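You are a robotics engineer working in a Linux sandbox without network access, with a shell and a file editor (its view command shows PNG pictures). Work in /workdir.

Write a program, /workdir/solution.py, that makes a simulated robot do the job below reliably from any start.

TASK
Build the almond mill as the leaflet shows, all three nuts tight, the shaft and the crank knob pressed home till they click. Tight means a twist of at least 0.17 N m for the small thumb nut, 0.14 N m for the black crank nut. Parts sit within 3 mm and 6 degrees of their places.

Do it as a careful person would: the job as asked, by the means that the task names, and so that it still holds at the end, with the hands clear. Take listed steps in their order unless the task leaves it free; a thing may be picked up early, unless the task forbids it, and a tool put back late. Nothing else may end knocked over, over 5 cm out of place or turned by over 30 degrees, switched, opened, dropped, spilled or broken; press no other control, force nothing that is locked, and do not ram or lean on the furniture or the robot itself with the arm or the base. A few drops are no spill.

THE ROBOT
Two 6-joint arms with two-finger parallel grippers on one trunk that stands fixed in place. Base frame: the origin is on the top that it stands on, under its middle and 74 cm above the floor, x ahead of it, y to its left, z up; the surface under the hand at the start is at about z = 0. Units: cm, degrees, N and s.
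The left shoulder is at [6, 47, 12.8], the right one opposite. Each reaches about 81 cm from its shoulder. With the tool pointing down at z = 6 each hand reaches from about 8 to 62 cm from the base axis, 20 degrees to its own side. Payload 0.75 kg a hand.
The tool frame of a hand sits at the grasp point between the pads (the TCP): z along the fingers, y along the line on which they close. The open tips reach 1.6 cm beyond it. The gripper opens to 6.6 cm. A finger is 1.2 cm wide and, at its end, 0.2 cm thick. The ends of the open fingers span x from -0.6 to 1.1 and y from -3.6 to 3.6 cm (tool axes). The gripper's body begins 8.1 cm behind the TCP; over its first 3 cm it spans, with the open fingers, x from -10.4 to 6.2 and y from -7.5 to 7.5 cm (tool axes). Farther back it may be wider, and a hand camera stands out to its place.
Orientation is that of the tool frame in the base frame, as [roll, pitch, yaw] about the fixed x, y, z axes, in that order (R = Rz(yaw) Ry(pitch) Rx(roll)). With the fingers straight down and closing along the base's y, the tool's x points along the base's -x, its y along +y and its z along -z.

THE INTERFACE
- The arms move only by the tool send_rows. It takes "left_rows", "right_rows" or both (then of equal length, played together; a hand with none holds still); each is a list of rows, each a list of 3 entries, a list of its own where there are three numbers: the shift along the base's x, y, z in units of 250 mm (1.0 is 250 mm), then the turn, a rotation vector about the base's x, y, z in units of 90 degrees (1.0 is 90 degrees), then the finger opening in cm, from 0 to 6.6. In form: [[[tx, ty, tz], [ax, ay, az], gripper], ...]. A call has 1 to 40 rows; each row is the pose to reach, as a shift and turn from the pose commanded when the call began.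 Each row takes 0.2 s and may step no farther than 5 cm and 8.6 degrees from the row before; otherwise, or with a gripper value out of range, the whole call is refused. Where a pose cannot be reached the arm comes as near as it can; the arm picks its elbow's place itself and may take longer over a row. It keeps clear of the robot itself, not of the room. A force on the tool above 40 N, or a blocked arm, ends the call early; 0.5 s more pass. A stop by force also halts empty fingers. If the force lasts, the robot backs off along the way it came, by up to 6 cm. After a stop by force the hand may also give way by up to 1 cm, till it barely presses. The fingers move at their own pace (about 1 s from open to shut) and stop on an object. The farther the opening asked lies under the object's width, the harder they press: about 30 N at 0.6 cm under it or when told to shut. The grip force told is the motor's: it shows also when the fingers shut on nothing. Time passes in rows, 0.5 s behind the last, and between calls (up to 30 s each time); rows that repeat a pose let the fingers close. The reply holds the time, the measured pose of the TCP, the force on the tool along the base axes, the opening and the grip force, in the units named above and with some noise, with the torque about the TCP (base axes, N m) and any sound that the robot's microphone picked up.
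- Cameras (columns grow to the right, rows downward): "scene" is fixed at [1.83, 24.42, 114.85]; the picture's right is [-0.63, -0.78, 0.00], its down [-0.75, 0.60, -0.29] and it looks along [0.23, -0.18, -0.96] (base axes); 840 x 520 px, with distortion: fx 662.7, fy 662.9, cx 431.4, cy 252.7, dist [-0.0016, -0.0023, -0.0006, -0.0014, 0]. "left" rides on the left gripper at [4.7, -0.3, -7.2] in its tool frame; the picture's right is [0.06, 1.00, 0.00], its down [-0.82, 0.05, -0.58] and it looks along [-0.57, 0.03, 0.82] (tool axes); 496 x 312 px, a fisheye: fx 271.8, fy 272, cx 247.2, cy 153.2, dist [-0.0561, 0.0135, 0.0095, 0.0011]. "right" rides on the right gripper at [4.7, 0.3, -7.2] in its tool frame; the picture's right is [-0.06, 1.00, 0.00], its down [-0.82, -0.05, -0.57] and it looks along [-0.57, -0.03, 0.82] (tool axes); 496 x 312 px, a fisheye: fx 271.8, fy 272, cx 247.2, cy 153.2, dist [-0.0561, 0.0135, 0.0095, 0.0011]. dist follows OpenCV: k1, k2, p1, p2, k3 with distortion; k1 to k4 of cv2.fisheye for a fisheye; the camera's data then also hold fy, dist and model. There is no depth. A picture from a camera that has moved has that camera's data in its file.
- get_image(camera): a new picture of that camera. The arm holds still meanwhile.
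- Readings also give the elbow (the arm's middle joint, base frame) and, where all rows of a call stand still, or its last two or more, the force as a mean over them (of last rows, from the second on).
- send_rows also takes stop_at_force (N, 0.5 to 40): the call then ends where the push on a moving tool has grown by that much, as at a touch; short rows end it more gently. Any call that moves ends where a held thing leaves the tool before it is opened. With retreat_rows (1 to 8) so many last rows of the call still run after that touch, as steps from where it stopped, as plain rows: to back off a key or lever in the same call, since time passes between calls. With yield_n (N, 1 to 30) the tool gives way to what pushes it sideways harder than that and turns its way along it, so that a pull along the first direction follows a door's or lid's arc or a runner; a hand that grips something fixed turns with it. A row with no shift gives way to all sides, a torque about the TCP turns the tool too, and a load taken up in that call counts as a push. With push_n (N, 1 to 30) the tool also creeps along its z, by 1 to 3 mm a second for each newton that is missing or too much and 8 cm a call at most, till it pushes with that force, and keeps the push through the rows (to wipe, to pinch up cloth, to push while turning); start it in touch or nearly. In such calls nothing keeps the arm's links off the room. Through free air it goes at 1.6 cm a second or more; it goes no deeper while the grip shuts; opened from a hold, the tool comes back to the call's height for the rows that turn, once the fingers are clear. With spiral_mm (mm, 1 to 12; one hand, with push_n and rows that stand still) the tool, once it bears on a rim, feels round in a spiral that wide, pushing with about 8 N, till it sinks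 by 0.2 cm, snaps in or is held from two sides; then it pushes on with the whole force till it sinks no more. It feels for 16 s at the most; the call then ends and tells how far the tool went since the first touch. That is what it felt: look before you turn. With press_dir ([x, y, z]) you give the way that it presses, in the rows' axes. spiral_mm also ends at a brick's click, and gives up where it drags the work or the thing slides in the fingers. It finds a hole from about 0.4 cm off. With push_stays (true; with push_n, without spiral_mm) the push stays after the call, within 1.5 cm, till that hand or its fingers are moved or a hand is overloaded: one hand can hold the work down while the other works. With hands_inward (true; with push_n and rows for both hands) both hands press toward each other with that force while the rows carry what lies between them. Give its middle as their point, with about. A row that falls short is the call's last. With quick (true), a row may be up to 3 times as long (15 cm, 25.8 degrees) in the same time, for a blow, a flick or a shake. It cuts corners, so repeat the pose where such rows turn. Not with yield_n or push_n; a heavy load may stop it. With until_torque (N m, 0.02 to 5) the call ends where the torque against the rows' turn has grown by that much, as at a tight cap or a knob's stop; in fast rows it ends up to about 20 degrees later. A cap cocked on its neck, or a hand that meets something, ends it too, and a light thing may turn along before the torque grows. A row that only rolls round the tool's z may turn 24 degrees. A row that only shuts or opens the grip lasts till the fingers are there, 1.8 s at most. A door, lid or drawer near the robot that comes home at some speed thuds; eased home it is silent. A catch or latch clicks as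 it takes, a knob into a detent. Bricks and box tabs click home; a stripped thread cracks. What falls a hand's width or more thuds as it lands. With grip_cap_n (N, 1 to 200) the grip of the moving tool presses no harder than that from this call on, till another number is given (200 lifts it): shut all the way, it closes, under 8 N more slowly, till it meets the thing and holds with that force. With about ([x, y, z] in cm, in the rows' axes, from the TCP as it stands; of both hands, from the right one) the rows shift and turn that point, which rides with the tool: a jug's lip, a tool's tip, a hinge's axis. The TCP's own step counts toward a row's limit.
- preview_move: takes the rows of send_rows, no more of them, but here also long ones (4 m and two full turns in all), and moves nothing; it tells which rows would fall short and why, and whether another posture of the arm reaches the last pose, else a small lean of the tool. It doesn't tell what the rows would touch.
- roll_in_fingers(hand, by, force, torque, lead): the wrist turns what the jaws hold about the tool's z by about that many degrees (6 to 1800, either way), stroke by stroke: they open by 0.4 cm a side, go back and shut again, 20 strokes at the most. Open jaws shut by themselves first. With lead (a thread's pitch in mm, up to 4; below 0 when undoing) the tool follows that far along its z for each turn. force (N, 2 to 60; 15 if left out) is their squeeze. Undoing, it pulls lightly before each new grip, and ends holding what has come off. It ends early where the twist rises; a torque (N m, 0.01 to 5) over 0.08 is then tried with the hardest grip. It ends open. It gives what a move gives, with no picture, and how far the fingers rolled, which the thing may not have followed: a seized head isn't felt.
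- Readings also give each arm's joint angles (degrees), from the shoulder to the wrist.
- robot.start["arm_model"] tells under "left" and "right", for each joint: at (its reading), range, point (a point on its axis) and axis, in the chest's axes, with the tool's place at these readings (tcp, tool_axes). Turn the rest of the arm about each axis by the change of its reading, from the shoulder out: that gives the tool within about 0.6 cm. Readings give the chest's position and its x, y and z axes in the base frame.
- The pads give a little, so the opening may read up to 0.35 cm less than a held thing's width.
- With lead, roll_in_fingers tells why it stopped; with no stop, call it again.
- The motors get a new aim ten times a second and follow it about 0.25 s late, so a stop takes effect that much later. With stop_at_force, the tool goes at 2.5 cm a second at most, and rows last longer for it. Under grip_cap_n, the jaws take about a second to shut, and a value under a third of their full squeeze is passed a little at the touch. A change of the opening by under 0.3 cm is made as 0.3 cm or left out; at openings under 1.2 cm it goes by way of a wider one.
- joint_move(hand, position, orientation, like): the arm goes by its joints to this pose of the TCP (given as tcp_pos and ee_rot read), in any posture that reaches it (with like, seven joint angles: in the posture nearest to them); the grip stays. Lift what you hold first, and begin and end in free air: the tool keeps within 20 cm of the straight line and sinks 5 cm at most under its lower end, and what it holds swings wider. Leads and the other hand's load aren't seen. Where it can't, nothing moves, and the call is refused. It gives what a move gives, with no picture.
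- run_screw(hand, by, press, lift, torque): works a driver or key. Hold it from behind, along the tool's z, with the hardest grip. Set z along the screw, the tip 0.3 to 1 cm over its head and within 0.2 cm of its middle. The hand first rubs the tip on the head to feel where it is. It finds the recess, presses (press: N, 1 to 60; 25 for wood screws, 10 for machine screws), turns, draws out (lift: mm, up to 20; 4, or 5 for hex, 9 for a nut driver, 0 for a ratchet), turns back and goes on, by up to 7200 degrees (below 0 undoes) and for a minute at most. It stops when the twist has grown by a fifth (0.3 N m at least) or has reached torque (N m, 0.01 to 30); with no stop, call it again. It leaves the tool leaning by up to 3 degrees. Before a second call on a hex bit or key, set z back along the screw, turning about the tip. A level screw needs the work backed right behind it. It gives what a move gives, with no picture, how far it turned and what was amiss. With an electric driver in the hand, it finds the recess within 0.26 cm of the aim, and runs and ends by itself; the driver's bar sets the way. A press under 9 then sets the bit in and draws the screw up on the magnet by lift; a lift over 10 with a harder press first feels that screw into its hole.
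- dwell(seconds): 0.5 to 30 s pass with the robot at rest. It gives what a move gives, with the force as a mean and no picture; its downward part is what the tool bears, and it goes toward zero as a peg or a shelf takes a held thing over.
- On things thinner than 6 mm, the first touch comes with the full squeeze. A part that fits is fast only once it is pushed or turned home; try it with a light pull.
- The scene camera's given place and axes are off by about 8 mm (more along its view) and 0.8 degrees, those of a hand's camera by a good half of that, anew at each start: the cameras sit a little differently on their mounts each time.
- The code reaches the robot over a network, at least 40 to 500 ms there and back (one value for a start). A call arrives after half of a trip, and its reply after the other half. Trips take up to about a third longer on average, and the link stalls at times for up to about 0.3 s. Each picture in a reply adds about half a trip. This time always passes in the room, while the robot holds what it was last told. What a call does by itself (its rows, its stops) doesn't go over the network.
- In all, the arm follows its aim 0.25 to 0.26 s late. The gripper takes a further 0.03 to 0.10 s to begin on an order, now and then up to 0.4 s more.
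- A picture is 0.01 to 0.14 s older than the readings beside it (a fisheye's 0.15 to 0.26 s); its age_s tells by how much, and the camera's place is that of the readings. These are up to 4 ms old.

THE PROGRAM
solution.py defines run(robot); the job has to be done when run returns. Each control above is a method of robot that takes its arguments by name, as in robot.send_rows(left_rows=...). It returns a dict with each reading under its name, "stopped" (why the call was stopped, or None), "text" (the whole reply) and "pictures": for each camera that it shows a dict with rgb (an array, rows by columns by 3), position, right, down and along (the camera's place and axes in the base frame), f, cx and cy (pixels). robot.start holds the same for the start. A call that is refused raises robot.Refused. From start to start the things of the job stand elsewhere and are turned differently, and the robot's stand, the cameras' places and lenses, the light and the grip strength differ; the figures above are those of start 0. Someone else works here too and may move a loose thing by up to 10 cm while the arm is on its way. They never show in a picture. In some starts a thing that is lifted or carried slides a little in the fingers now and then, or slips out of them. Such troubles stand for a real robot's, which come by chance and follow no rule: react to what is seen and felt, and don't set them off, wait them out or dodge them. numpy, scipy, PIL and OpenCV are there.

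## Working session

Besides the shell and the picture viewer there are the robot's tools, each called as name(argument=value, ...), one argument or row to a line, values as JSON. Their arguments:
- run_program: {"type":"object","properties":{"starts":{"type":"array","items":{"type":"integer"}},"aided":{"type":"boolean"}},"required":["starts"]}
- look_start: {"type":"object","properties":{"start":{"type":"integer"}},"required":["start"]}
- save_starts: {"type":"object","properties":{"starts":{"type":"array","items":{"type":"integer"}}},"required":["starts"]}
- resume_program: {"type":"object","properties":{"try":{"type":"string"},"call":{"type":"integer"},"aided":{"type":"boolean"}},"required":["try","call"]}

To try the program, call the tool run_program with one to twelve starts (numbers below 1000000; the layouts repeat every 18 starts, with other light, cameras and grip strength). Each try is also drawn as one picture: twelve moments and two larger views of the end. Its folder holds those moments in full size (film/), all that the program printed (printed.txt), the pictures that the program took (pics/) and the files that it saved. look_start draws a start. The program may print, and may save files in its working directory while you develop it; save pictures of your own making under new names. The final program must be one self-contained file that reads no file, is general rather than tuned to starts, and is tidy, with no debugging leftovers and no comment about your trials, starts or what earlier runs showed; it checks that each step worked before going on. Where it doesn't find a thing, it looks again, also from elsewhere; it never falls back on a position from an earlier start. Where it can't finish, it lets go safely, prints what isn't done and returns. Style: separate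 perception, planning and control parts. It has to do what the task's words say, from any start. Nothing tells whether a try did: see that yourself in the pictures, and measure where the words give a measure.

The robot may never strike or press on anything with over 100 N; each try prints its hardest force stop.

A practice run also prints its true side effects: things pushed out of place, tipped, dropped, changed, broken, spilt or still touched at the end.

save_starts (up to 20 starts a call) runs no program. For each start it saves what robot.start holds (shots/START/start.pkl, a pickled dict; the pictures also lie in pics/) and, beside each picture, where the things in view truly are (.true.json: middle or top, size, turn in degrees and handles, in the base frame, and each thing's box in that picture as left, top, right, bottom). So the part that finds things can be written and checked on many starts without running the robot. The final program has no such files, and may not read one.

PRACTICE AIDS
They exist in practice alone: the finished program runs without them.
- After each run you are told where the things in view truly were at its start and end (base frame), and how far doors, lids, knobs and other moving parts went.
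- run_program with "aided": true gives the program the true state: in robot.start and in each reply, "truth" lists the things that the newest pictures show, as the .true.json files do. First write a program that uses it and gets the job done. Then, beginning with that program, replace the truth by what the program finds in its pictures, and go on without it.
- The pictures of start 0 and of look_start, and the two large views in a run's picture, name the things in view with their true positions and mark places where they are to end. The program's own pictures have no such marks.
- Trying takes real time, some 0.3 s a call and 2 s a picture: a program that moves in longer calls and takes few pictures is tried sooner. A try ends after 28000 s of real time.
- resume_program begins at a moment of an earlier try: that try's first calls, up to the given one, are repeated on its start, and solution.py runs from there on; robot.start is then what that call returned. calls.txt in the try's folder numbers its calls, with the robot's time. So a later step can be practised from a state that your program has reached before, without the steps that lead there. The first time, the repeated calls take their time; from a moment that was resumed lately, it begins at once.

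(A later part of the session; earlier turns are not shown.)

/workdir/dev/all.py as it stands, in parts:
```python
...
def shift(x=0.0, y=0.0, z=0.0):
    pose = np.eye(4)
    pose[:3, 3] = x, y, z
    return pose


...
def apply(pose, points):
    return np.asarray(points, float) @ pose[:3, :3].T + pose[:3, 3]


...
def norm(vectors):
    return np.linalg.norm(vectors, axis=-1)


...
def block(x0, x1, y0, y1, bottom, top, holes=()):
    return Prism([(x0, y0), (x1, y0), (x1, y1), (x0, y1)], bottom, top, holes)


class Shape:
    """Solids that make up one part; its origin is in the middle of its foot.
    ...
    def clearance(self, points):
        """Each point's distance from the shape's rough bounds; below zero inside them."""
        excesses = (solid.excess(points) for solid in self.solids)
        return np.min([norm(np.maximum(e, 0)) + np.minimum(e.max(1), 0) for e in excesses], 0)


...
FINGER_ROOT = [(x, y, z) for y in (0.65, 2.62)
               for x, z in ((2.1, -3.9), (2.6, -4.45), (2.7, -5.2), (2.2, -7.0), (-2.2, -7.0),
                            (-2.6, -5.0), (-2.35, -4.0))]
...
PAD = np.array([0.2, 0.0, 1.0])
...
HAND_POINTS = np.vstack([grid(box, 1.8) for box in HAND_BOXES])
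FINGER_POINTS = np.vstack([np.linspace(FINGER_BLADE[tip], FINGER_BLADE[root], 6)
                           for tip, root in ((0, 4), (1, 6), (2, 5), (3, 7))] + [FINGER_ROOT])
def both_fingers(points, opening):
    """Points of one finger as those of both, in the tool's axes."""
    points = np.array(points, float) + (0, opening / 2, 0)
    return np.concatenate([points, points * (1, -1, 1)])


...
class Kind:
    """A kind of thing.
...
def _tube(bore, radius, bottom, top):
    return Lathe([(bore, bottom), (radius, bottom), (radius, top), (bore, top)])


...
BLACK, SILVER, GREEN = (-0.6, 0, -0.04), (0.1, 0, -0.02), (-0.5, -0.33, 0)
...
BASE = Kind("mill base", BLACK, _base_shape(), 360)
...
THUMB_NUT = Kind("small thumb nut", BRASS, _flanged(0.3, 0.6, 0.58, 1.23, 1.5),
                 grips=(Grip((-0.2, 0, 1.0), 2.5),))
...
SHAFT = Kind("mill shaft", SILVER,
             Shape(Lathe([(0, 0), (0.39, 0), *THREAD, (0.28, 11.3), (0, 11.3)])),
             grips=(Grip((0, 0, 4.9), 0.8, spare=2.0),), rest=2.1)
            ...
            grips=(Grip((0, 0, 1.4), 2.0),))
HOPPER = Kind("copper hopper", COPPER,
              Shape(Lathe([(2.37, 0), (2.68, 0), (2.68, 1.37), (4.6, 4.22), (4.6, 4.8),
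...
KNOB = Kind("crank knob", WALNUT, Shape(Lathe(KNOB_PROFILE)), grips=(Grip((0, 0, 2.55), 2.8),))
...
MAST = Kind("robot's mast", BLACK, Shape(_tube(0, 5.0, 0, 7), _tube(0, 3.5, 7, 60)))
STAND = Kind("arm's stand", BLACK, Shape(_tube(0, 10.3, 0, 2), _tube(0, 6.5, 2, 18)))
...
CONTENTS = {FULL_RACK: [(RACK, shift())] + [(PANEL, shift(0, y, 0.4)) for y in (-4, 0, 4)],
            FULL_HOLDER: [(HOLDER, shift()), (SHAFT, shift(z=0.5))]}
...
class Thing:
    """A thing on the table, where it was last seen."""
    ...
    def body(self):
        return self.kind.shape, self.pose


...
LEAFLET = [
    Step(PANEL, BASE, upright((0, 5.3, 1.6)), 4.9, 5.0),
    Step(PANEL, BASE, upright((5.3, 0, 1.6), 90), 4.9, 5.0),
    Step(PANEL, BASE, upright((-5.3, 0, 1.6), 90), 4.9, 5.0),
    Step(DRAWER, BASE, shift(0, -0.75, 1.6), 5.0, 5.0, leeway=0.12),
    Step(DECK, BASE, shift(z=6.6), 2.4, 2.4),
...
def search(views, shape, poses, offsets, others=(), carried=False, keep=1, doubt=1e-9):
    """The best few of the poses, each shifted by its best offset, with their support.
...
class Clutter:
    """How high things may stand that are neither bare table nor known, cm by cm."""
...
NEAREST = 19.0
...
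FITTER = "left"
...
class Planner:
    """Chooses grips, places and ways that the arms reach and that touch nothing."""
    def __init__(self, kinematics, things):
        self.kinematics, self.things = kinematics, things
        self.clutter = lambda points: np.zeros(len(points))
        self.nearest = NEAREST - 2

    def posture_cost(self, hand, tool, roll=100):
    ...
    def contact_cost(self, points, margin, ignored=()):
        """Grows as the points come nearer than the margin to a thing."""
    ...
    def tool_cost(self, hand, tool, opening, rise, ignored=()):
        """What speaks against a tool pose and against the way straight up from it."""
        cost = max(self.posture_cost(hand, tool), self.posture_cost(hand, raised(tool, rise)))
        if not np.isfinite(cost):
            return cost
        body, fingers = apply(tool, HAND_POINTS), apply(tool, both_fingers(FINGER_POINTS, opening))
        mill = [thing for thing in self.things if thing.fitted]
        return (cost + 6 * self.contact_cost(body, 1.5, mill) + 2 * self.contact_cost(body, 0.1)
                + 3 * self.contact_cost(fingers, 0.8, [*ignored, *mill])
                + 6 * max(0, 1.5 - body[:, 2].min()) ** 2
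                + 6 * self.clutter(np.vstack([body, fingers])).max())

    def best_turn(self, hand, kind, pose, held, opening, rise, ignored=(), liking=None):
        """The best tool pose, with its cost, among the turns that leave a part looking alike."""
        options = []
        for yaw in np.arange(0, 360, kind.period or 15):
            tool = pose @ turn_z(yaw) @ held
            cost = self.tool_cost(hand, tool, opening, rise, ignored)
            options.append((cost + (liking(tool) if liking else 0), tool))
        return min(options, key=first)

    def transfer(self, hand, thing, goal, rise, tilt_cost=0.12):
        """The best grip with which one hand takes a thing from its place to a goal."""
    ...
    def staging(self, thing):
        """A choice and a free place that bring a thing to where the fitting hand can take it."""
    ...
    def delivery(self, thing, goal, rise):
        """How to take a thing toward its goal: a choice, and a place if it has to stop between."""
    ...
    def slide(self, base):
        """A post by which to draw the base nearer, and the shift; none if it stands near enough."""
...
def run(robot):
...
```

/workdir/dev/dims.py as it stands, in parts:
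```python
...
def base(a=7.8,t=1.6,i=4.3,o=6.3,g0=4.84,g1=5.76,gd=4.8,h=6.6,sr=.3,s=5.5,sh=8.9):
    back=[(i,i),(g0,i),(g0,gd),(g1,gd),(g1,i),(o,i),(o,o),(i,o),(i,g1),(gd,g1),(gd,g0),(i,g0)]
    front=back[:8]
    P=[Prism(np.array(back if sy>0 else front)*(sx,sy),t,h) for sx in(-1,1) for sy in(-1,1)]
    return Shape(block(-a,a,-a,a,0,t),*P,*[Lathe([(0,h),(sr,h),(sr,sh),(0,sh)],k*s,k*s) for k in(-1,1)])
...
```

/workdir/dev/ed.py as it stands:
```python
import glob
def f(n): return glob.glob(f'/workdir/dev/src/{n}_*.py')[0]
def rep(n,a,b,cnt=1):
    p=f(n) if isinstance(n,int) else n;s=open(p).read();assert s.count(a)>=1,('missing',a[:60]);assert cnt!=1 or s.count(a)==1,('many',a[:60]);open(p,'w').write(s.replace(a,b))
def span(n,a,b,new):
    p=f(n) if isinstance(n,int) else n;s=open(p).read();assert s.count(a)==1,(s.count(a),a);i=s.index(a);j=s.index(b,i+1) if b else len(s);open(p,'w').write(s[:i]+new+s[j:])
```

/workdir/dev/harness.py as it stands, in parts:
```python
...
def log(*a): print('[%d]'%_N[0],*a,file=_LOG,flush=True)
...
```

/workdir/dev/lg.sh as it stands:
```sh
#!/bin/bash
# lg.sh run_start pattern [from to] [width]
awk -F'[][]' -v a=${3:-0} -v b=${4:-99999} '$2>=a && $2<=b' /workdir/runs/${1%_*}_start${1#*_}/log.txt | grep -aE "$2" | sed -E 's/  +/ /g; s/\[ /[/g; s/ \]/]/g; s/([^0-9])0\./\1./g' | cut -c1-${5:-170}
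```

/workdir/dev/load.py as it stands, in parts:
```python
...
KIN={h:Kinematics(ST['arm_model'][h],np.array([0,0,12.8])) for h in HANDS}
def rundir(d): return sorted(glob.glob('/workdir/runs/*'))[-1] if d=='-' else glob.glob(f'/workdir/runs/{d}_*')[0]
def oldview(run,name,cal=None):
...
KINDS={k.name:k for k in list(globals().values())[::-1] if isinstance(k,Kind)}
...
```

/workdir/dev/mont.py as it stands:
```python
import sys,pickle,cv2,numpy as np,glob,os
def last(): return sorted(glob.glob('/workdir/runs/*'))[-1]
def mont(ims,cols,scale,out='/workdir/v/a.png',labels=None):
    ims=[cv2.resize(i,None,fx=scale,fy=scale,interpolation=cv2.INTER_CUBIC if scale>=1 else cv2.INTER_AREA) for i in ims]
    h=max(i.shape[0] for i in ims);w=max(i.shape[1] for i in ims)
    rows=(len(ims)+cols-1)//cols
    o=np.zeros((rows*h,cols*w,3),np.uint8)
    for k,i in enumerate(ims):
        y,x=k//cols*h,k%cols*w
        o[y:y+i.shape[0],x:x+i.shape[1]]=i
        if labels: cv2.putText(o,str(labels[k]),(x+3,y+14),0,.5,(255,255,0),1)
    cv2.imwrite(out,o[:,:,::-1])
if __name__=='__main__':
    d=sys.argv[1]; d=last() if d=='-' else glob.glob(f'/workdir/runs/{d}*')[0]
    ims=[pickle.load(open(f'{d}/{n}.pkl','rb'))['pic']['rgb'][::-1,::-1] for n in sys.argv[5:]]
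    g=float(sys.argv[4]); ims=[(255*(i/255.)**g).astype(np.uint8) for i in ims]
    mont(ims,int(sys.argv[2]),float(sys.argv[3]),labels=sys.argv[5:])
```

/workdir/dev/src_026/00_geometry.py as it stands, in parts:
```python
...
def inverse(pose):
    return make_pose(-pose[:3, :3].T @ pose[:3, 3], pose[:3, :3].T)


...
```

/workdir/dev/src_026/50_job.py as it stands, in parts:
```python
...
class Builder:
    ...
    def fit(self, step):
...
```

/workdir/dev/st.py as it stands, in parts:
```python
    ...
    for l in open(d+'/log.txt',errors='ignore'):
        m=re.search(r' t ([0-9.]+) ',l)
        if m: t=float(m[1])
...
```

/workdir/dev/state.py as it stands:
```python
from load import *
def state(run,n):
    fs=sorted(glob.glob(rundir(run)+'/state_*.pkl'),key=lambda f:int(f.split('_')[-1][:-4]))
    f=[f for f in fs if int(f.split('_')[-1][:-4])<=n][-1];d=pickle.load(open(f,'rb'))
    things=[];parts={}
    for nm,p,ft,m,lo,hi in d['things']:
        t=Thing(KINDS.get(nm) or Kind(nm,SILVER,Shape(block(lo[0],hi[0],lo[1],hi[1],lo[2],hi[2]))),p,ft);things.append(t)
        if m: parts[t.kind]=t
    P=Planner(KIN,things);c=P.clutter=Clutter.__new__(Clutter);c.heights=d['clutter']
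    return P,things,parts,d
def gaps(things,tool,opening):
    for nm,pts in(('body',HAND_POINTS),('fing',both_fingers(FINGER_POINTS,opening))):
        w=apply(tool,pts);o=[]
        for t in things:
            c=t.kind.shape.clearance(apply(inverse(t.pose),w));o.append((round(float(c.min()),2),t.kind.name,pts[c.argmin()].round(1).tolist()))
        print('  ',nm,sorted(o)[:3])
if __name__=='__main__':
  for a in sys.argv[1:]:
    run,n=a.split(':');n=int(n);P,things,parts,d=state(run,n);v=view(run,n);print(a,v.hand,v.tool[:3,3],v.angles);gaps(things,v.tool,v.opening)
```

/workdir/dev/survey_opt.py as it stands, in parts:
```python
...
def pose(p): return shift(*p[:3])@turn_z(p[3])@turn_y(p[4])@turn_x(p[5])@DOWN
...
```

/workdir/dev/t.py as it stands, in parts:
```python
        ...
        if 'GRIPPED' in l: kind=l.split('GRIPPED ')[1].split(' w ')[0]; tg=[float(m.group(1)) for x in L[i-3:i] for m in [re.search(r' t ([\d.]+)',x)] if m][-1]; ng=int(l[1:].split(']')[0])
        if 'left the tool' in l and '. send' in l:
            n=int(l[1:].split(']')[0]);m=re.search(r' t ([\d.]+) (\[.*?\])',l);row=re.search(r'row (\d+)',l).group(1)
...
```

```bash
cd /workdir/dev; for s in 18 23 26 27 28 29 30 31 32 33 34 35; do ./lg.sh 030_$s '(HELD|GRIPPED|=====) copper hopper' 0 9999 250 | sed -E 's/copper hopper //; s/same \[[^]]*\] //; s/moved \[[^]]*\] //; s/yaw [-0-9.]+ //; s/ spot.*//' | sed "s/^/$s /"; done | head -70
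```

```text
18 [918] ===== right cost .3 tilt 0
18 [931] GRIPPED w .21 sup .81 419 d [-.21 .03 -.13]
18 [934] HELD w .21 sup [.66 .76 .64] took 0 slid .17 swung -.1 [13.9 7.89 4.79] tilt .7 ([13.9, 7.9, 4.7], 157.0, 1)
18 [942] ===== left cost .3 tilt 0
18 [959] GRIPPED w .21 sup .84 347 d [-.17 .03 -.01]
18 [962] HELD w .21 sup [.68 .84 .66] took 1 slid .17 swung -.4 [35.15 9.66 22.84] tilt .6 ([35.2, 9.6, 22.9], -103.0, 1)
18 [968] HELD w .21 sup [.69 .7 .7] took 0 slid -.01 swung -.1 [35.17 9.64 11.39] tilt .5 ([35.1, 9.6, 11.4], -103.0, 1)
23 [836] ===== right cost .0 tilt 0
23 [849] GRIPPED w .27 sup .81 502 d [-.09 .01 -.1]
23 [852] HELD w .27 sup [.76 .88 .54] took 0 slid .17 swung -4.5 [19.83 -4.04 4.74] tilt .4 ([19.7, -3.9, 4.6], 31.0, 1)
23 [860] ===== left cost .3 tilt 0
23 [877] GRIPPED w .21 sup .78 400 d [-.19 .03 -.1]
23 [880] HELD w .21 sup [.66 .86 .65] took 1 slid .19 swung -.2 [33.48 9.59 22.82] tilt .8 ([33.3, 9.8, 22.9], 86.0, 2)
23 [886] HELD w .21 sup [.79 .81 .79] took 0 slid .06 swung .0 [33.36 9.55 11.48] tilt .6 ([33.2, 9.7, 11.6], 86.0, 2)
26 [1055] ===== right cost .0 tilt 0
26 [1068] GRIPPED w .29 sup .86 483 d [.16 . .05]
26 [1071] HELD w .28 sup [.87 .9 .84] took 0 slid .10 swung -.2 [13.93 -6.07 4.66] tilt .1 ([14.0, -6.1, 4.4], -37.0, 0)
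26 [1079] ===== left cost .7 tilt 0
26 [1096] GRIPPED w .37 sup .79 535 d [-.19 .13 -.12]
26 [1099] HELD w .22 sup [.58 .77 .58] took 1 slid .14 swung .3 [30.88 5.14 22.93] tilt 1.2 ([31.2, 5.2, 22.8], 37.0, 2)
26 [1105] HELD w .22 sup [.84 .87 .86] took 0 slid .03 swung .5 [30.77 5.31 11.57] tilt 1.1 ([31.0, 5.3, 11.5], 37.0, 2)
27 [833] ===== right cost .0 tilt 0
27 [846] GRIPPED w .19 sup .33 440 d [-.08 .11 -.07]
27 [849] HELD w .19 sup [.27 .3 .31] took 0 slid -.43 swung 6.0 [15.89 -5.96 4.76] tilt .1 ([16.5, -6.6, 4.5], -27.0, 2)
27 [856] ===== left cost .4 tilt 0
27 [873] GRIPPED w .19 sup .21 449 d [-.1 -.07 -.13]
27 [881] ===== left cost .4 tilt 0
27 [898] GRIPPED w .27 sup .68 444 d [.33 .01 -.12]
27 [901] HELD w .27 sup [.65 .76 .62] took 0 slid .15 swung -.5 [30.74 6.78 22.94] tilt .6 ([31.4, 6.5, 22.8], 15.0, 1)
27 [906] HELD w .27 sup [.72 .78 .67] took 0 slid .12 swung -.7 [30.7 6.85 11.53] tilt .6 ([31.3, 6.5, 11.5], 15.0, 1)
28 [833] ===== right cost .0 tilt 0
28 [846] GRIPPED w .29 sup .87 422 d [.29 .05 -.]
28 [849] HELD w .29 sup [.62 .88 .62] took 1 slid .18 swung -.4 [15.81 -6.03 4.55] tilt .5 ([16.0, -6.3, 4.6], -70.0, 1)
28 [857] ===== left cost .2 tilt 0
28 [874] GRIPPED w .22 sup .29 470 d [.02 .04 -.12]
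28 [882] ===== left cost .2 tilt 0
28 [899] GRIPPED w .31 sup .77 420 d [.04 -.01 -.08]
28 [902] HELD w .31 sup [.49 .75 .47] took 1 slid .25 swung -.4 [32.51 10.77 22.8] tilt .6 ([32.7, 10.7, 22.9], -27.0, 2)
28 [908] HELD w .31 sup [.85 .87 .84] took 0 slid -.06 swung .2 [32.49 10.95 11.39] tilt 1.0 ([32.7, 10.9, 11.5], -27.0, 2)
29 [836] ===== right cost .1 tilt 0
29 [849] GRIPPED w .17 sup .78 454 d [.24 -.03 -.03]
29 [852] HELD w .17 sup [.68 .8 .65] took 0 slid .17 swung .2 [15.98 5.99 4.74] tilt .6 ([15.9, 6.0, 4.6], -82.0, 1)
29 [860] ===== left cost .3 tilt 0
29 [877] GRIPPED w .26 sup .76 475 d [.32 .07 -.16]
29 [880] HELD w .17 sup [.47 .76 .43] took 1 slid .23 swung .2 [34.65 9.59 22.79] tilt .6 ([34.7, 9.9, 22.9], 23.0, 2)
29 [886] HELD w .17 sup [.81 .8 .82] took 0 slid .00 swung -.2 [34.59 9.62 11.43] tilt .7 ([34.6, 9.9, 11.5], 23.0, 2)
30 [831] ===== right cost .0 tilt 0
30 [844] GRIPPED w .3 sup .83 509 d [.07 -.03 -.08]
30 [847] HELD w .3 sup [.83 .86 .83] took 0 slid .06 swung .1 [17.86 1.98 4.73] tilt .3 ([18.5, 2.0, 4.7], -84.0, 1)
30 [856] ===== left cost .4 tilt 0
30 [873] GRIPPED w .18 sup .84 397 d [.03 .01 -.09]
30 [882] ===== left cost .4 tilt 0
30 [898] GRIPPED w .29 sup .85 405 d [-.08 .08 -.17]
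30 [901] HELD w .18 sup [.58 .86 .57] took 1 slid .21 swung .2 [38.93 12.09 22.7] tilt .8 ([39.6, 12.5, 22.8], 31.0, 1)
30 [907] HELD w .18 sup [.86 .85 .86] took 0 slid -.01 swung -.1 [38.75 12.01 11.43] tilt .7 ([39.4, 12.4, 11.6], 31.0, 1)
31 [917] ===== right cost .0 tilt 0
31 [930] GRIPPED w .19 sup .85 393 d [-.19 .02 -.02]
31 [933] HELD w .15 sup [.81 .87 .8] took 0 slid .14 swung -.1 [20.04 -4.07 4.99] tilt .4 ([20.0, -3.9, 4.9], -72.0, 1)
31 [940] ===== left cost .4 tilt 0
31 [957] GRIPPED w .23 sup .23 508 d [-.06 -.07 -.04]
31 [965] ===== left cost .4 tilt 0
31 [982] GRIPPED w .15 sup .84 434 d [-.09 -.01 -.02]
31 [985] HELD w .15 sup [.79 .84 .77] took 0 slid .14 swung -.2 [37. 10.59 23.03] tilt .3 ([37.0, 10.8, 22.9], -112.0, 1)
31 [991] HELD w .19 sup [.77 .79 .76] took 0 slid .10 swung -.1 [36.78 10.73 11.38] tilt .4 ([36.7, 11.0, 11.2], -112.0, 1)
33 [800] ===== left cost .3 tilt 0
33 [816] GRIPPED w .35 sup .24 407 d [-.1 -.03 -.23]
33 [824] ===== left cost .3 tilt 0
33 [841] GRIPPED w .2 sup .78 399 d [-.06 .01 -.11]
33 [844] HELD w .17 sup [.57 .77 .56] took 1 slid .23 swung .0 [34.49 9.43 22.75] tilt .7 ([34.5, 9.8, 22.9], 176.0, 2)
33 [850] HELD w .17 sup [.81 .81 .79] took 0 slid .02 swung .4 [34.6 9.52 11.44] tilt .4 ([34.6, 9.9, 11.5], 176.0, 2)
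```

```bash
cd /workdir/dev; cat > gs.py <<'E'
import glob,re,sys,numpy as np,collections
np.set_printoptions(precision=2,suppress=True,linewidth=200)
S=collections.defaultdict(lambda:collections.defaultdict(list))
V=lambda s:np.array(s.split(),float)
for r in sys.argv[1:]:
 for d in glob.glob(f'/workdir/runs/{r}_*'):
  for l in open(d+'/log.txt',errors='ignore'):
    if m:=re.match(r'\[\d+\] SEEN (.*?) (\d) sup (\S+) \d+ \[(.*?)\]',l):
        S[m[1]]['s'+m[2]].append(float(m[3]))
        if m[2]=='2': S[m[1]]['dz'].append(V(m[4])[2])
    if m:=re.match(r'\[\d+\] GRIPPED (.*?) w (\S+) sup (\S+) .* d \[(.*?)\]',l):
        if float(m[2])>0: S[m[1]]['g'].append(float(m[3]));S[m[1]]['gz'].append(V(m[4])[2]);S[m[1]]['w'].append(float(m[2]))
    if m:=re.match(r'\[\d+\] HELD (.*?) w (\S+) sup \[(.*?)\]',l): S[m[1]]['h'].append(V(m[3]).max())
    if m:=re.match(r'\[\d+\] PLACED (.*?) sup (\S+)',l): S[m[1]]['p'].append(float(m[2]))
for k,v in S.items():
    print('%-8s'%k.split()[-1][:8] if 'burr' not in k else k[:8],' '.join('%s %s'%(a,'/'.join(('%.2f'%x).replace('0.','.') for x in np.percentile(v[a],(0,10,50) if a in('s1','s2','g','h','p') else (0,50,100)))) for a in ('s1','s2','g','h','p','dz','gz','w') if v[a]))
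E
python3 gs.py 030; ./lg.sh 030_30 . 1147 1155 200 | grep -v send
```

```text
panel    s1 .52/.57/.69 s2 .64/.68/.80 g .52/.59/.78 h .65/.79/.86 p .80/.86/.90 dz -.23/-.07/.15 gz -.30/-.06/.08 w .66/.68/.70
drawer   s1 .63/.68/.82 s2 .65/.75/.81 g .64/.70/.80 h .63/.68/.81 p .77/.79/.85 dz -.20/-.04/.07 gz -.13/.38/.59 w .70/.72/.73
plate    s1 .58/.66/.70 s2 .60/.63/.69 g .61/.63/.65 h .64/.66/.69 p .62/.68/.72 dz -.07/.03/.10 gz -.20/-.08/.01 w 5.56/5.58/5.59
nut      s1 .13/.61/.71 s2 .44/.66/.74 g .50/.59/.67 h .58/.59/.68 dz -.29/-.06/.05 gz -.20/-.07/.16 w 2.31/2.36/2.39
shaft    s1 .70/.72/.77 s2 .73/.73/.79 g .51/.54/.65 h .66/.66/.76 p .47/.52/.59 dz -.14/-.03/.09 gz -.23/-.02/.13 w .65/.68/.70
cone bur s1 .44/.52/.60 s2 .48/.52/.61 g .28/.46/.58 h .50/.52/.63 p .59/.64/.67 dz -.14/.02/.20 gz -.19/-.07/.45 w 1.63/1.71/1.75
ring bur s1 .49/.53/.58 s2 .50/.57/.60 g .40/.48/.64 h .55/.57/.67 p .61/.62/.70 dz -.21/-.05/.06 gz -.29/-.06/.06 w 4.34/4.38/4.49
worm     s1 .49/.55/.58 s2 .44/.52/.57 g .39/.43/.55 h .40/.45/.53 p .51/.53/.62 dz -.22/-.01/.14 gz -.36/-.12/.01 w 1.86/1.98/2.02
hopper   s1 .62/.71/.85 s2 .77/.82/.84 g .21/.27/.79 h .31/.55/.81 p .79/.84/.86 dz -.18/-.01/.16 gz -.28/-.09/.05 w .15/.27/.37
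bridge   s1 .69/.74/.79 s2 .63/.72/.78 g .48/.63/.74 h .65/.82/.88 p .77/.79/.83 dz -.14/.02/.18 gz -.27/-.09/.07 w 2.32/2.35/2.38
bush     s1 .66/.69/.74 s2 .71/.72/.79 g .30/.51/.74 h .68/.70/.76 p .67/.74/.78 dz -.19/-.02/.11 gz -.23/-.07/.14 w 2.13/2.24/2.30
crank    s1 .47/.53/.63 s2 .51/.55/.62 g .42/.50/.62 h .42/.55/.67 p .63/.63/.71 dz -.19/.04/.13 gz -.19/-.06/.39 w 1.50/1.52/1.54
spacer   s1 .68/.73/.81 s2 .70/.74/.79 g .20/.41/.73 h .32/.63/.73 p .72/.74/.78 dz -.15/-.03/.11 gz -.21/-.08/.22 w 1.93/2.04/2.09
nut      s1 .55/.65/.72 s2 .47/.65/.71 g .31/.51/.60 h .65/.67/.73 dz -.19/.00/.07 gz -.19/-.07/.04 w 2.60/2.62/2.70
knob     s1 .54/.57/.73 s2 .59/.62/.72 g .68/.69/.72 h .71/.74/.81 p .10/.11/.16 dz .01/.04/.08 gz -.09/-.04/.01 w 2.62/2.65/2.66
[1148] go 1.35 lag .00 bear .8 miss [.05 -.01 -.08] err [. . . .]
[1149] go .90 lag -.03 bear 1.1 miss [-.05 -.02 -.11] err [.03 -.01 -.05 .]
[1150] go .45 lag .01 bear -.2 miss [-.01 -. -.11] err [.01 -.01 -.09 -.01]
[1151] SEEN copper spacer 2 sup .82 260 [-. -. -.03] [25.78 -2.22 .37] yaw -75.0 tilt .0 ([26.6, -1.9, .4], 159.0, 0)
[1152] go .00 lag .03 bear .8 miss [-.07 -.01 -.12] err [.01 -.01 -.12 -.01]
[1155] GRIPPED copper spacer w 1.96 sup .20 112 moved [-. -.04 -.] d [-.34 .02 -.21]
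[1155] SETBACK the copper spacer is not where it should be
```

```bash
cd /workdir/dev; cat > e.py <<'E'
from ed import *
span(30,'        body, fingers = apply(tool, HAND_POINTS), apply(tool, both_fingers(FINGER_POINTS, opening))','    def best_turn','''        body, roots, fingers = (apply(tool, points) for points in (
            HAND_POINTS, both_fingers(FINGER_ROOT, opening), both_fingers(FINGER_POINTS, opening)))
        worked_on = self.mill_under(apply(tool, PAD))
        return (cost + 8 * self.contact_cost(body, 2.0, worked_on) + 2 * self.contact_cost(body, 0.1)
                + 8 * self.contact_cost(roots, 1.8, [*ignored, *worked_on])
                + 3 * self.contact_cost(fingers, 0.8, [*ignored, *worked_on])
                + 6 * max(0, 1.5 - body[:, 2].min()) ** 2
                + 6 * self.clutter(np.vstack([body, fingers])).max()
                + sum(norm(apply(tool, HAND_POINTS[0]) - apply(failure, HAND_POINTS[0])) < 4
                      for failure in self.failures))

    def mill_under(self, point):
        """The mill's parts, if the point is over its base."""
        mill = [thing for thing in self.things if thing.fitted]
        over = any(np.abs(apply(inverse(thing.pose), point)[:2]).max() < BASE.shape.high[0]
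                   for thing in mill if thing.kind is BASE)
        return mill if over else []

''')
rep(30,"        self.nearest = NEAREST - 2\n","        self.nearest, self.failures = NEAREST - 2, []\n")
E
python3 e.py
cat > plantest.py <<'E'
from state import *
from multiprocessing import Pool
def world(run):
    if run[:3]!='023':
        pl,K,parts,d=state(run,70);return K,pl
    K=[]
    for n,p in pickle.load(open(f'/workdir/runs/{run}/things.pkl','rb')): K+=[Thing(k,p@r) for k,r in CONTENTS.get(KINDS[n],[(KINDS[n],np.eye(4))])]
    H,lo,hi,P=pickle.load(open(f'/workdir/runs/{run}/clutter.pkl','rb'))
    K+=[Thing(Kind('leaflet',SILVER,Shape(block(lo[0],hi[0],lo[1],hi[1],-.2,.2))),P),Thing(MAST,shift()),Thing(STAND,shift(6,47)),Thing(STAND,shift(6,-47))]
    pl=Planner(KIN,K);c=Clutter.__new__(Clutter);H[:30]=0;c.heights=H;pl.clutter=c;return K,pl
def one(run):
    K,pl=world(run);o=[];t0=time.time();b=[t for t in K if t.kind is BASE][0];fit={BASE:b};b.fitted=True
    post,sl=pl.slide(b)
    if post is not None:
        o.append('DRAW%.1f c%.1f'%(norm(sl[:3,3]),pl.transfer(FITTER,post,sl@post.pose,5).cost));b.pose=sl@b.pose
    for st in LEAFLET:
        c=[t for t in K if t.kind is st.kind and not t.fitted]
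        if not c: continue
        goal=fit[st.guide].pose@st.seat
        (ch,spot),t=min([(pl.delivery(t,goal,st.rise+2.5),t) for t in c],key=lambda x:x[0][0].cost);x=f'{st.kind.name.split()[-1][:4]}:'
        if spot is not None:
            t.pose=spot;x+=f'{ch.hand[0]}{ch.tilt or ""}'+(f'!{ch.cost:.1f}' if ch.cost>1.5 else '')+'>';ch,spot=pl.delivery(t,goal,st.rise+2.5)
        x+=f'{ch.cost:.1f}'+(f'/{ch.tilt}' if ch.tilt else '')+('AGAIN' if spot is not None else '')
        if ch.cost>1.9 or ch.tilt or '!' in x or spot is not None: o.append(x)
        t.pose=goal;t.fitted=True;fit[t.kind]=t
    return f'{int(run[9:])%18} {time.time()-t0:.0f}s '+' '.join(o)
RUNS='030_start18 026_start1 026_start2 026_start21 026_start40 030_start23 023_start24 023_start25'.split()+[f'030_start{s}' for s in range(26,36)]
if __name__=='__main__':
  with Pool(2) as p:
    for o in p.imap(one,RUNS): print(o)
E
time python3 plantest.py
```

```text
0 14s nut:1.6/7 nut:l-35!2.1>0.0 shaf:5.5/35 burr:r>0.9/7 burr:1.4/7 worm:r>0.9/7 bush:4.2/15 cran:1.6/7 knob:3.0/15
1 3s shaf:4.7/35
2 10s nut:1.2/7 shaf:5.4/35 burr:r-35!2.3>0.9/7 burr:r>0.9/7 cran:r>2.0 knob:2.7/15
3 9s DRAW4.2 c0.0 shaf:5.0/35 cran:r7!2.6>0.4
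4 8s nut:1.1/7 shaf:5.1/35 brid:r-7>1.1/7 cran:r-25!1.8>2.2/7 knob:3.0/15
5 12s nut:l-35!1.8>1.1/7 shaf:4.9/35 burr:0.9/7 bush:r35!2.7>0.4 knob:2.2/15
6 11s DRAW4.2 c1.5 draw:l-35!4.1>0.2 shaf:4.8/35 knob:1.8/7
7 10s DRAW4.2 c1.6 nut:1.3/7 shaf:5.5/35 burr:0.9/7 nut:l15!5.2>0.3 knob:2.2/15
8 10s DRAW3.0 c1.1 nut:1.3/7 nut:l-35!1.8>0.0 shaf:5.2/35 burr:1.1/7 knob:3.4/-25
9 12s nut:1.6/7 shaf:5.9/35 burr:r15!1.7>0.8 worm:r>0.9/7 bush:r-7>0.9/7 cran:r>1.4/7 knob:3.7/-25
10 5s draw:1.7/-7 shaf:5.0/35 knob:2.0/15
11 9s nut:1.4/7 shaf:5.5/35 worm:0.9/7 cran:r>1.4/7 nut:l-35!1.8>0.4 knob:3.0/15
12 11s DRAW4.2 c0.2 nut:1.7/7 shaf:4.7/35 bush:1.0/7
13 15s nut:l-25!1.8>0.0 shaf:5.4/35 burr:r>0.9/7 burr:0.9/7 worm:0.9/7 bush:2.8/-15 cran:r>2.1 knob:l-45!2.3>2.5/15
14 9s DRAW4.2 c0.2 nut:1.4/7 shaf:5.0/35 knob:2.0/15
15 14s nut:1.3/7 shaf:5.5/35 worm:1.0/7 bush:1.2/7 cran:r>1.3/7 spac:r-35!4.5>0.6 knob:2.5/15
16 10s nut:1.4/7 nut:l-35!1.8>0.0 shaf:5.6/35 burr:r-25!2.0>0.9/7 brid:4.4/15 cran:r-25!11.5>1.5/7 knob:2.9/-15
17 4s draw:l-35!2.3>0.2 plat:1.2/-7 shaf:2.1/15
real	1m28.103s
user	2m54.028s
sys	0m0.129s
```

```bash
cd /workdir/dev; cat > slips.py <<'E'
from load import *
import re
for d in sorted(glob.glob('/workdir/runs/*')):
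    r=os.path.basename(d)
    if r[:3]<sys.argv[1] or not os.path.exists(d+'/log.txt') or 'left the tool' not in open(d+'/log.txt',errors='ignore').read(): continue
    name=None;L=open(d+'/log.txt',errors='ignore').readlines();k=0
    for i,l in enumerate(L):
        if m:=re.match(r'\[(\d+)\] GRIPPED (.*?) w',l):
            name=m[2];k+=1;tg=float(re.search(r' t ([0-9.]+) ',L[i-1])[1]);p0=re.search(r'\[[-0-9., ]+\] F',L[i-1])[0][:-2]
        if 'left the tool' in l and ' . ' in l and name:
            n=int(l[1:l.index(']')]);t=float(re.search(r' t ([0-9.]+) ',l)[1]);p=re.search(r'\[[-0-9., ]+\] F',l)[0][:-2];T=None
            for q in range(n,n+60):
                if os.path.exists(f'{d}/v{q}.pkl'):
                    T=[(x['centre'],x['tilt']) for x in pickle.load(open(f'{d}/v{q}.pkl','rb'))[-1] if x['name']==name]
                    if T: break
            print(r[:3]+r[9:],n,'pick',k,name,'dt %.1f'%(t-tg),p0,p,T)
E
python3 slips.py 024
```

```text
0261 388 pick 6 small thumb nut dt 159.3 [7.52, 14.77, 2.25] [36.14, 9.38, 9.84] None
0261 389 pick 6 small thumb nut dt 160.6 [7.52, 14.77, 2.25] [36.14, 9.49, 10.36] None
0262 305 pick 5 green deck plate dt 2.8 [31.12, 42.35, 2.74] [31.14, 42.41, 6.21] [([30.6, 42.5, 1.1], 0)]
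02819 261 pick 6 small thumb nut dt 2.1 [33.52, 27.41, 2.06] [33.47, 27.38, 5.52] [([33.5, 27.2, 0.8], 0), ([8.2, 22.7, 0.8], 0)]
02825 509 pick 9 small thumb nut dt 19.8 [19.62, 41.82, 2.68] [32.32, 16.98, 12.49] [([41.4, 3.7, 8.3], 0), ([33.1, 16.9, 9.0], 0)]
03018 1222 pick 24 black crank nut dt 49.3 [33.34, 23.88, 1.77] [35.24, 9.38, 23.5] []
03029 1382 pick 25 black crank nut dt 240.3 [14.19, 16.08, 1.66] [32.96, 9.89, 19.5] []
03029 1401 pick 25 black crank nut dt 267.5 [14.19, 16.08, 1.66] [32.9, 9.81, 19.27] []
03029 1441 pick 25 black crank nut dt 318.0 [14.19, 16.08, 1.66] [32.96, 10.36, 19.34] []
03029 1460 pick 25 black crank nut dt 345.9 [14.19, 16.08, 1.66] [32.88, 9.69, 19.38] []
03029 1479 pick 25 black crank nut dt 372.9 [14.19, 16.08, 1.66] [32.82, 9.7, 19.31] None
03030 875 pick 15 copper hopper dt 3.9 [22.78, 2.32, 5.87] [22.85, 2.31, 18.8] [([18.1, 2.2, 2.4], 0)]
03030 958 pick 18 black bridge dt 4.0 [16.29, -6.62, 2.25] [16.27, -6.32, 15.81] [([18.8, -4.9, 0.7], 0)]
03030 1214 pick 26 black crank nut dt 3.9 [37.22, -0.46, 2.13] [29.74, -0.2, 7.09] []
03032 454 pick 6 small thumb nut dt 190.3 [16.45, 25.54, 2.07] [43.85, 3.59, 9.93] [([45.4, 5.3, 8.3], 0), ([37.2, 52.2, 0.8], 0)]
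03032 493 pick 6 small thumb nut dt 237.6 [16.45, 25.54, 2.07] [43.92, 5.51, 9.53] [([45.8, 4.8, 8.3], 0), ([37.2, 52.2, 0.8], 0)]
03034 1016 pick 18 brass bush dt 52.4 [21.68, -3.73, 1.92] [37.45, -1.81, 2.43] [([34.7, 9.9, 14.5], 0)]
03034 1250 pick 24 black crank nut dt 88.2 [27.58, 40.56, 1.97] [35.01, 10.12, 24.92] []
03035 199 pick 5 meal drawer dt 2.5 [13.46, 20.96, 5.48] [13.57, 21.02, 9.28] [([17.4, 20.3, 2.4], 0)]
```

```bash
cd /workdir/dev; cat > t.py <<'E'
from plantest import *
K,pl=world('030_start29');b=[t for t in K if t.kind is BASE][0];print(b.fitted)
for kind in (SHAFT,THUMB_NUT,KNOB):
  for t in [t for t in K if t.kind is kind]:
    g=kind.grips[0]
    for tilt in (0,7):
        c,tool=pl.best_turn('left',kind,t.pose,g.tool(tilt),g.opening,4,[t]);print(kind.name,tilt,c,pl.posture_cost('left',tool));gaps(K,tool,g.opening)
E
python3 t.py; ./lg.sh 030_29 '====='
```

```text
True
mill shaft 0 inf inf
   body [(2.67, 'mill shaft', [2.8, 0.0, -6.9]), (3.52, 'leaflet', [-10.6, 2.3, -9.6]), (7.61, 'mill base', [2.3, 7.5, -8.1])]
   fing [(1.1, 'mill shaft', [-0.3, 1.4, 1.6]), (2.2, 'shaft holder', [-0.3, 1.4, 1.6]), (6.4, 'mill base', [2.6, 4.0, -4.4])]
mill shaft 7 inf inf
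   body [(2.87, 'mill shaft', [-1.0, 0.8, -8.1]), (5.36, 'leaflet', [-10.6, 2.3, -9.6]), (6.73, 'mill base', [2.3, 7.5, -8.1])]
   fing [(1.11, 'mill shaft', [0.8, 1.4, 1.6]), (2.19, 'shaft holder', [0.8, 1.4, 1.6]), (5.85, 'mill base', [2.6, 4.0, -4.4])]
small thumb nut 0 0.004100312270290654 0.004100312270290654
   body [(4.72, 'side panel', [-2.6, -7.5, -8.1]), (6.0, 'side panel', [-2.6, -7.5, -8.1]), (6.97, 'side panel', [-10.6, -2.3, -9.6])]
   fing [(0.84, 'small thumb nut', [-0.3, 2.0, 1.6]), (3.02, 'side panel', [-2.4, -4.7, -4.0]), (4.42, 'side panel', [-2.4, -4.7, -4.0])]
small thumb nut 7 0.006624395459849931 0.006624395459849931
   body [(5.13, 'side panel', [-2.6, -7.5, -8.1]), (6.98, 'side panel', [-2.6, -7.5, -8.1]), (7.52, 'small thumb nut', [2.8, 0.0, -6.9])]
   fing [(0.85, 'small thumb nut', [-0.3, 2.0, 1.6]), (3.26, 'side panel', [-2.4, -4.7, -4.0]), (5.02, 'small thumb nut', [1.5, -3.7, -1.9])]
small thumb nut 0 0.0009790262916241034 0.0009790262916241034
   body [(5.37, 'side panel', [-2.6, 2.5, -8.1]), (6.22, 'side panel', [-10.6, 2.3, -9.6]), (7.17, 'side panel', [-10.6, 2.3, -9.6])]
   fing [(0.84, 'small thumb nut', [-0.3, 2.0, 1.6]), (2.85, 'side panel', [-2.4, 2.7, -4.0]), (3.94, 'panel rack', [-1.1, 2.3, -0.7])]
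small thumb nut 7 0.0016061934851406352 0.0016061934851406352
   body [(6.26, 'side panel', [-2.6, 2.5, -8.1]), (7.52, 'small thumb nut', [2.8, 0.0, -6.9]), (7.56, 'side panel', [-10.6, 2.3, -9.6])]
   fing [(0.85, 'small thumb nut', [-0.3, 2.0, 1.6]), (3.54, 'side panel', [-2.4, 2.7, -4.0]), (4.16, 'panel rack', [-0.7, 2.2, 0.4])]
crank knob 0 0.1624335620463217 0.021312430213342018
   body [(3.57, 'leaflet', [-10.6, 2.3, -9.6]), (4.36, 'mill base', [6.2, -1.2, -6.9]), (5.67, 'side panel', [6.2, 1.2, -6.9])]
   fing [(0.88, 'crank knob', [-0.3, 2.2, 1.6]), (2.61, 'mill base', [2.6, -4.8, -4.4]), (3.47, 'side panel', [2.1, 4.8, -3.9])]
crank knob 7 0.02213910344844079 0.02213910344844079
   body [(3.84, 'mill base', [6.2, -1.2, -6.9]), (4.82, 'side panel', [6.2, 1.2, -6.9]), (5.05, 'leaflet', [-10.6, 2.3, -9.6])]
   fing [(0.89, 'crank knob', [0.8, 2.2, 1.6]), (1.94, 'mill base', [2.6, -4.8, -4.4]), (3.0, 'side panel', [2.1, 4.8, -3.9])]
[45] ===== side panel left cost .3 tilt 0 spot False
[83] ===== side panel left cost .6 tilt 0 spot False
[122] ===== side panel left cost .3 tilt 0 spot False
[160] ===== meal drawer left cost .4 tilt 0 spot False
[199] ===== green deck plate left cost .2 tilt 0 spot False
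[234] ===== small thumb nut left cost 1.3 tilt 7 spot False
[435] ===== small thumb nut left cost .0 tilt 0 spot False
[458] ===== small thumb nut left cost .0 tilt 0 spot False
[636] ===== mill shaft left cost 4.8 tilt 35 spot False
[671] ===== cone burr right cost .0 tilt 0 spot [14. -4.]
[694] ===== cone burr left cost .7 tilt 0 spot False
[740] ===== ring burr right cost .8 tilt 15 spot [16. 4.]
[764] ===== ring burr left cost .8 tilt 0 spot False
[797] ===== feed worm left cost .9 tilt 7 spot False
[836] ===== copper hopper right cost .1 tilt 0 spot [16. 6.]
[860] ===== copper hopper left cost .3 tilt 0 spot False
[895] ===== black bridge right cost .4 tilt 0 spot [16. 6.]
[919] ===== black bridge left cost .7 tilt 0 spot False
[958] ===== brass bush left cost .7 tilt 0 spot False
[999] ===== mill crank right cost .4 tilt 0 spot [13.23 -4.15]
[1022] ===== mill crank left cost 1.5 tilt 7 spot False
[1060] ===== copper spacer right cost .0 tilt 0 spot [16. -6.]
[1084] ===== copper spacer left cost .8 tilt 0 spot False
[1118] ===== black crank nut left cost 1.8 tilt -35 spot [14. 16.]
[1122] ===== black crank nut left cost 1.8 tilt -35 spot [14. 16.]
[1146] ===== black crank nut left cost .5 tilt 0 spot False
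```

```bash
cd /workdir/dev; cat > t.py <<'E'
from plantest import *
MILL=Kind('mill',BLACK,Shape(block(-6.7,6.7,-6.7,6.7,0,8.6),_tube(0,4.9,8.6,14.5)))
def two(run):
    K,pl=world(run);b=[t for t in K if t.kind is BASE][0];b.fitted=True;o=[]
    post,sl=pl.slide(b)
    if post is not None: b.pose=sl@b.pose
    for t in K:
        if t.kind.grips and not t.kind.rest and (g:=BASE.shape.clearance(apply(inverse(b.pose)@t.pose,t.kind.shape.hull)).min())<6:
            a,sp=pl.staging(t);K.append(Thing(MILL,b.pose));c,_=pl.staging(t);K.pop()
            o.append(f'{t.kind.name} gap {g:.1f} now {a.cost:.1f}/{a.tilt} later {c.cost:.1f}/{c.tilt} {sp[:2,3] if c.cost>a.cost+1 else ""};')
    return f'{int(run[9:])%18} '+' '.join(o)
with Pool(2) as p:
    for o in p.imap(two,RUNS): print(o)
E
time python3 t.py
```

```text
Traceback (most recent call last):
  File "/workdir/dev/t.py", line 2, in <module>
    MILL=Kind('mill',BLACK,Shape(block(-6.7,6.7,-6.7,6.7,0,8.6),_tube(0,4.9,8.6,14.5)))
                                                                ^^^^^
NameError: name '_tube' is not defined

real	0m0.568s
user	0m0.492s
sys	0m0.056s
```

```bash
cd /workdir/dev; sed -i '1a from load import _tube' t.py; time python3 t.py
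```

```text
0 brass bush gap 4.7 now 1.2/15 later 3.3/7 [24. -4.]; black crank nut gap 5.3 now 0.0/0 later 0.2/0 ;
1 small thumb nut gap 4.1 now 0.0/0 later 0.2/0 ; ring burr gap 5.2 now 0.0/0 later 0.0/0 ; copper spacer gap 5.0 now 0.0/0 later 0.4/-7 ; black crank nut gap 5.1 now 0.0/0 later 0.0/0 ;
2 meal drawer gap 3.6 now 0.1/0 later 0.1/0 ; small thumb nut gap 3.5 now 0.4/7 later 3.4/7 [18.  6.]; black bridge gap 5.0 now 0.1/0 later 0.1/0 ; brass bush gap 5.5 now 0.4/7 later 0.4/7 ;
3 meal drawer gap 5.3 now 0.0/0 later 0.0/0 ; small thumb nut gap 5.2 now 0.0/0 later 0.3/0 ; cone burr gap 3.5 now 0.0/0 later 0.6/7 ;
4 meal drawer gap 5.5 now 0.2/0 later 0.2/0 ; cone burr gap 3.6 now 0.1/0 later 0.9/-7 ; feed worm gap 4.7 now 0.0/0 later 0.0/0 ; brass bush gap 3.3 now 0.0/0 later 1.4/15 [14.  0.];
5 meal drawer gap 3.7 now 0.1/0 later 0.1/0 ; cone burr gap 3.7 now 0.4/7 later 1.4/-15 ; brass bush gap 3.7 now 2.2/15 later 5.5/35 [18. 14.];
6 meal drawer gap 2.7 now 4.1/-35 later 4.1/-35 ; cone burr gap 5.1 now 0.1/0 later 0.1/0 ; ring burr gap 1.6 now 0.1/0 later 0.6/-7 ; feed worm gap 4.7 now 0.7/7 later 1.8/7 [32. 28.]; crank knob gap 3.2 now 0.0/0 later 0.2/0 ;
7 
8 meal drawer gap 1.4 now 0.1/0 later 0.1/0 ; cone burr gap 5.6 now 0.6/7 later 0.8/7 ;
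9 ring burr gap 4.3 now 0.0/0 later 0.0/0 ; black crank nut gap 5.3 now 0.0/0 later 0.1/0 ;
10 meal drawer gap 2.8 now 0.1/0 later 0.9/7 ; small thumb nut gap 4.9 now 0.0/0 later 0.2/0 ; ring burr gap 4.5 now 0.0/0 later 0.1/0 ; brass bush gap 4.4 now 0.1/0 later 0.2/0 ;
11 meal drawer gap 4.3 now 0.2/0 later 0.2/0 ; feed worm gap 5.7 now 0.0/0 later 0.1/0 ; black bridge gap 4.2 now 0.1/0 later 0.4/0 ; crank knob gap 3.6 now 0.2/0 later 0.2/0 ;
12 small thumb nut gap 5.2 now 0.0/0 later 0.1/0 ; small thumb nut gap 1.1 now 0.3/0 later 1.8/-25 [20. 18.]; ring burr gap 4.6 now 0.0/0 later 0.1/0 ; black crank nut gap 5.3 now 0.4/7 later 0.4/7 ;
13 copper hopper gap 5.4 now 0.0/0 later 0.0/0 ; ring burr gap 5.5 now 0.0/0 later 0.0/0 ; brass bush gap 1.1 now 0.2/0 later 1.2/-15 ;
14 meal drawer gap 1.3 now 0.4/0 later 0.4/0 ; black crank nut gap 0.9 now 0.2/0 later 1.5/-15 [20.  8.];
15 meal drawer gap 4.7 now 0.8/-7 later 0.8/-7 ; small thumb nut gap 3.6 now 0.1/0 later 1.0/15 ; ring burr gap 2.6 now 0.4/7 later 0.9/15 ; feed worm gap 2.9 now 0.1/0 later 1.1/-15 ; brass bush gap 5.7 now 0.7/7 later 0.8/7 ; copper spacer gap 4.1 now 2.5/-25 later 8.6/15 [44. 38.]; black crank nut gap 5.2 now 0.1/0 later 0.5/7 ;
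16 small thumb nut gap 5.0 now 0.0/0 later 0.2/0 ; black bridge gap 2.5 now 0.8/-7 later 2.2/15 [14. 10.]; mill crank gap 2.1 now 1.5/15 later 11.1/15 [10.83  9.01];
17 black crank nut gap 2.9 now 0.1/0 later 0.2/0 ;
real	0m44.120s
user	1m16.901s
sys	0m0.070s
```

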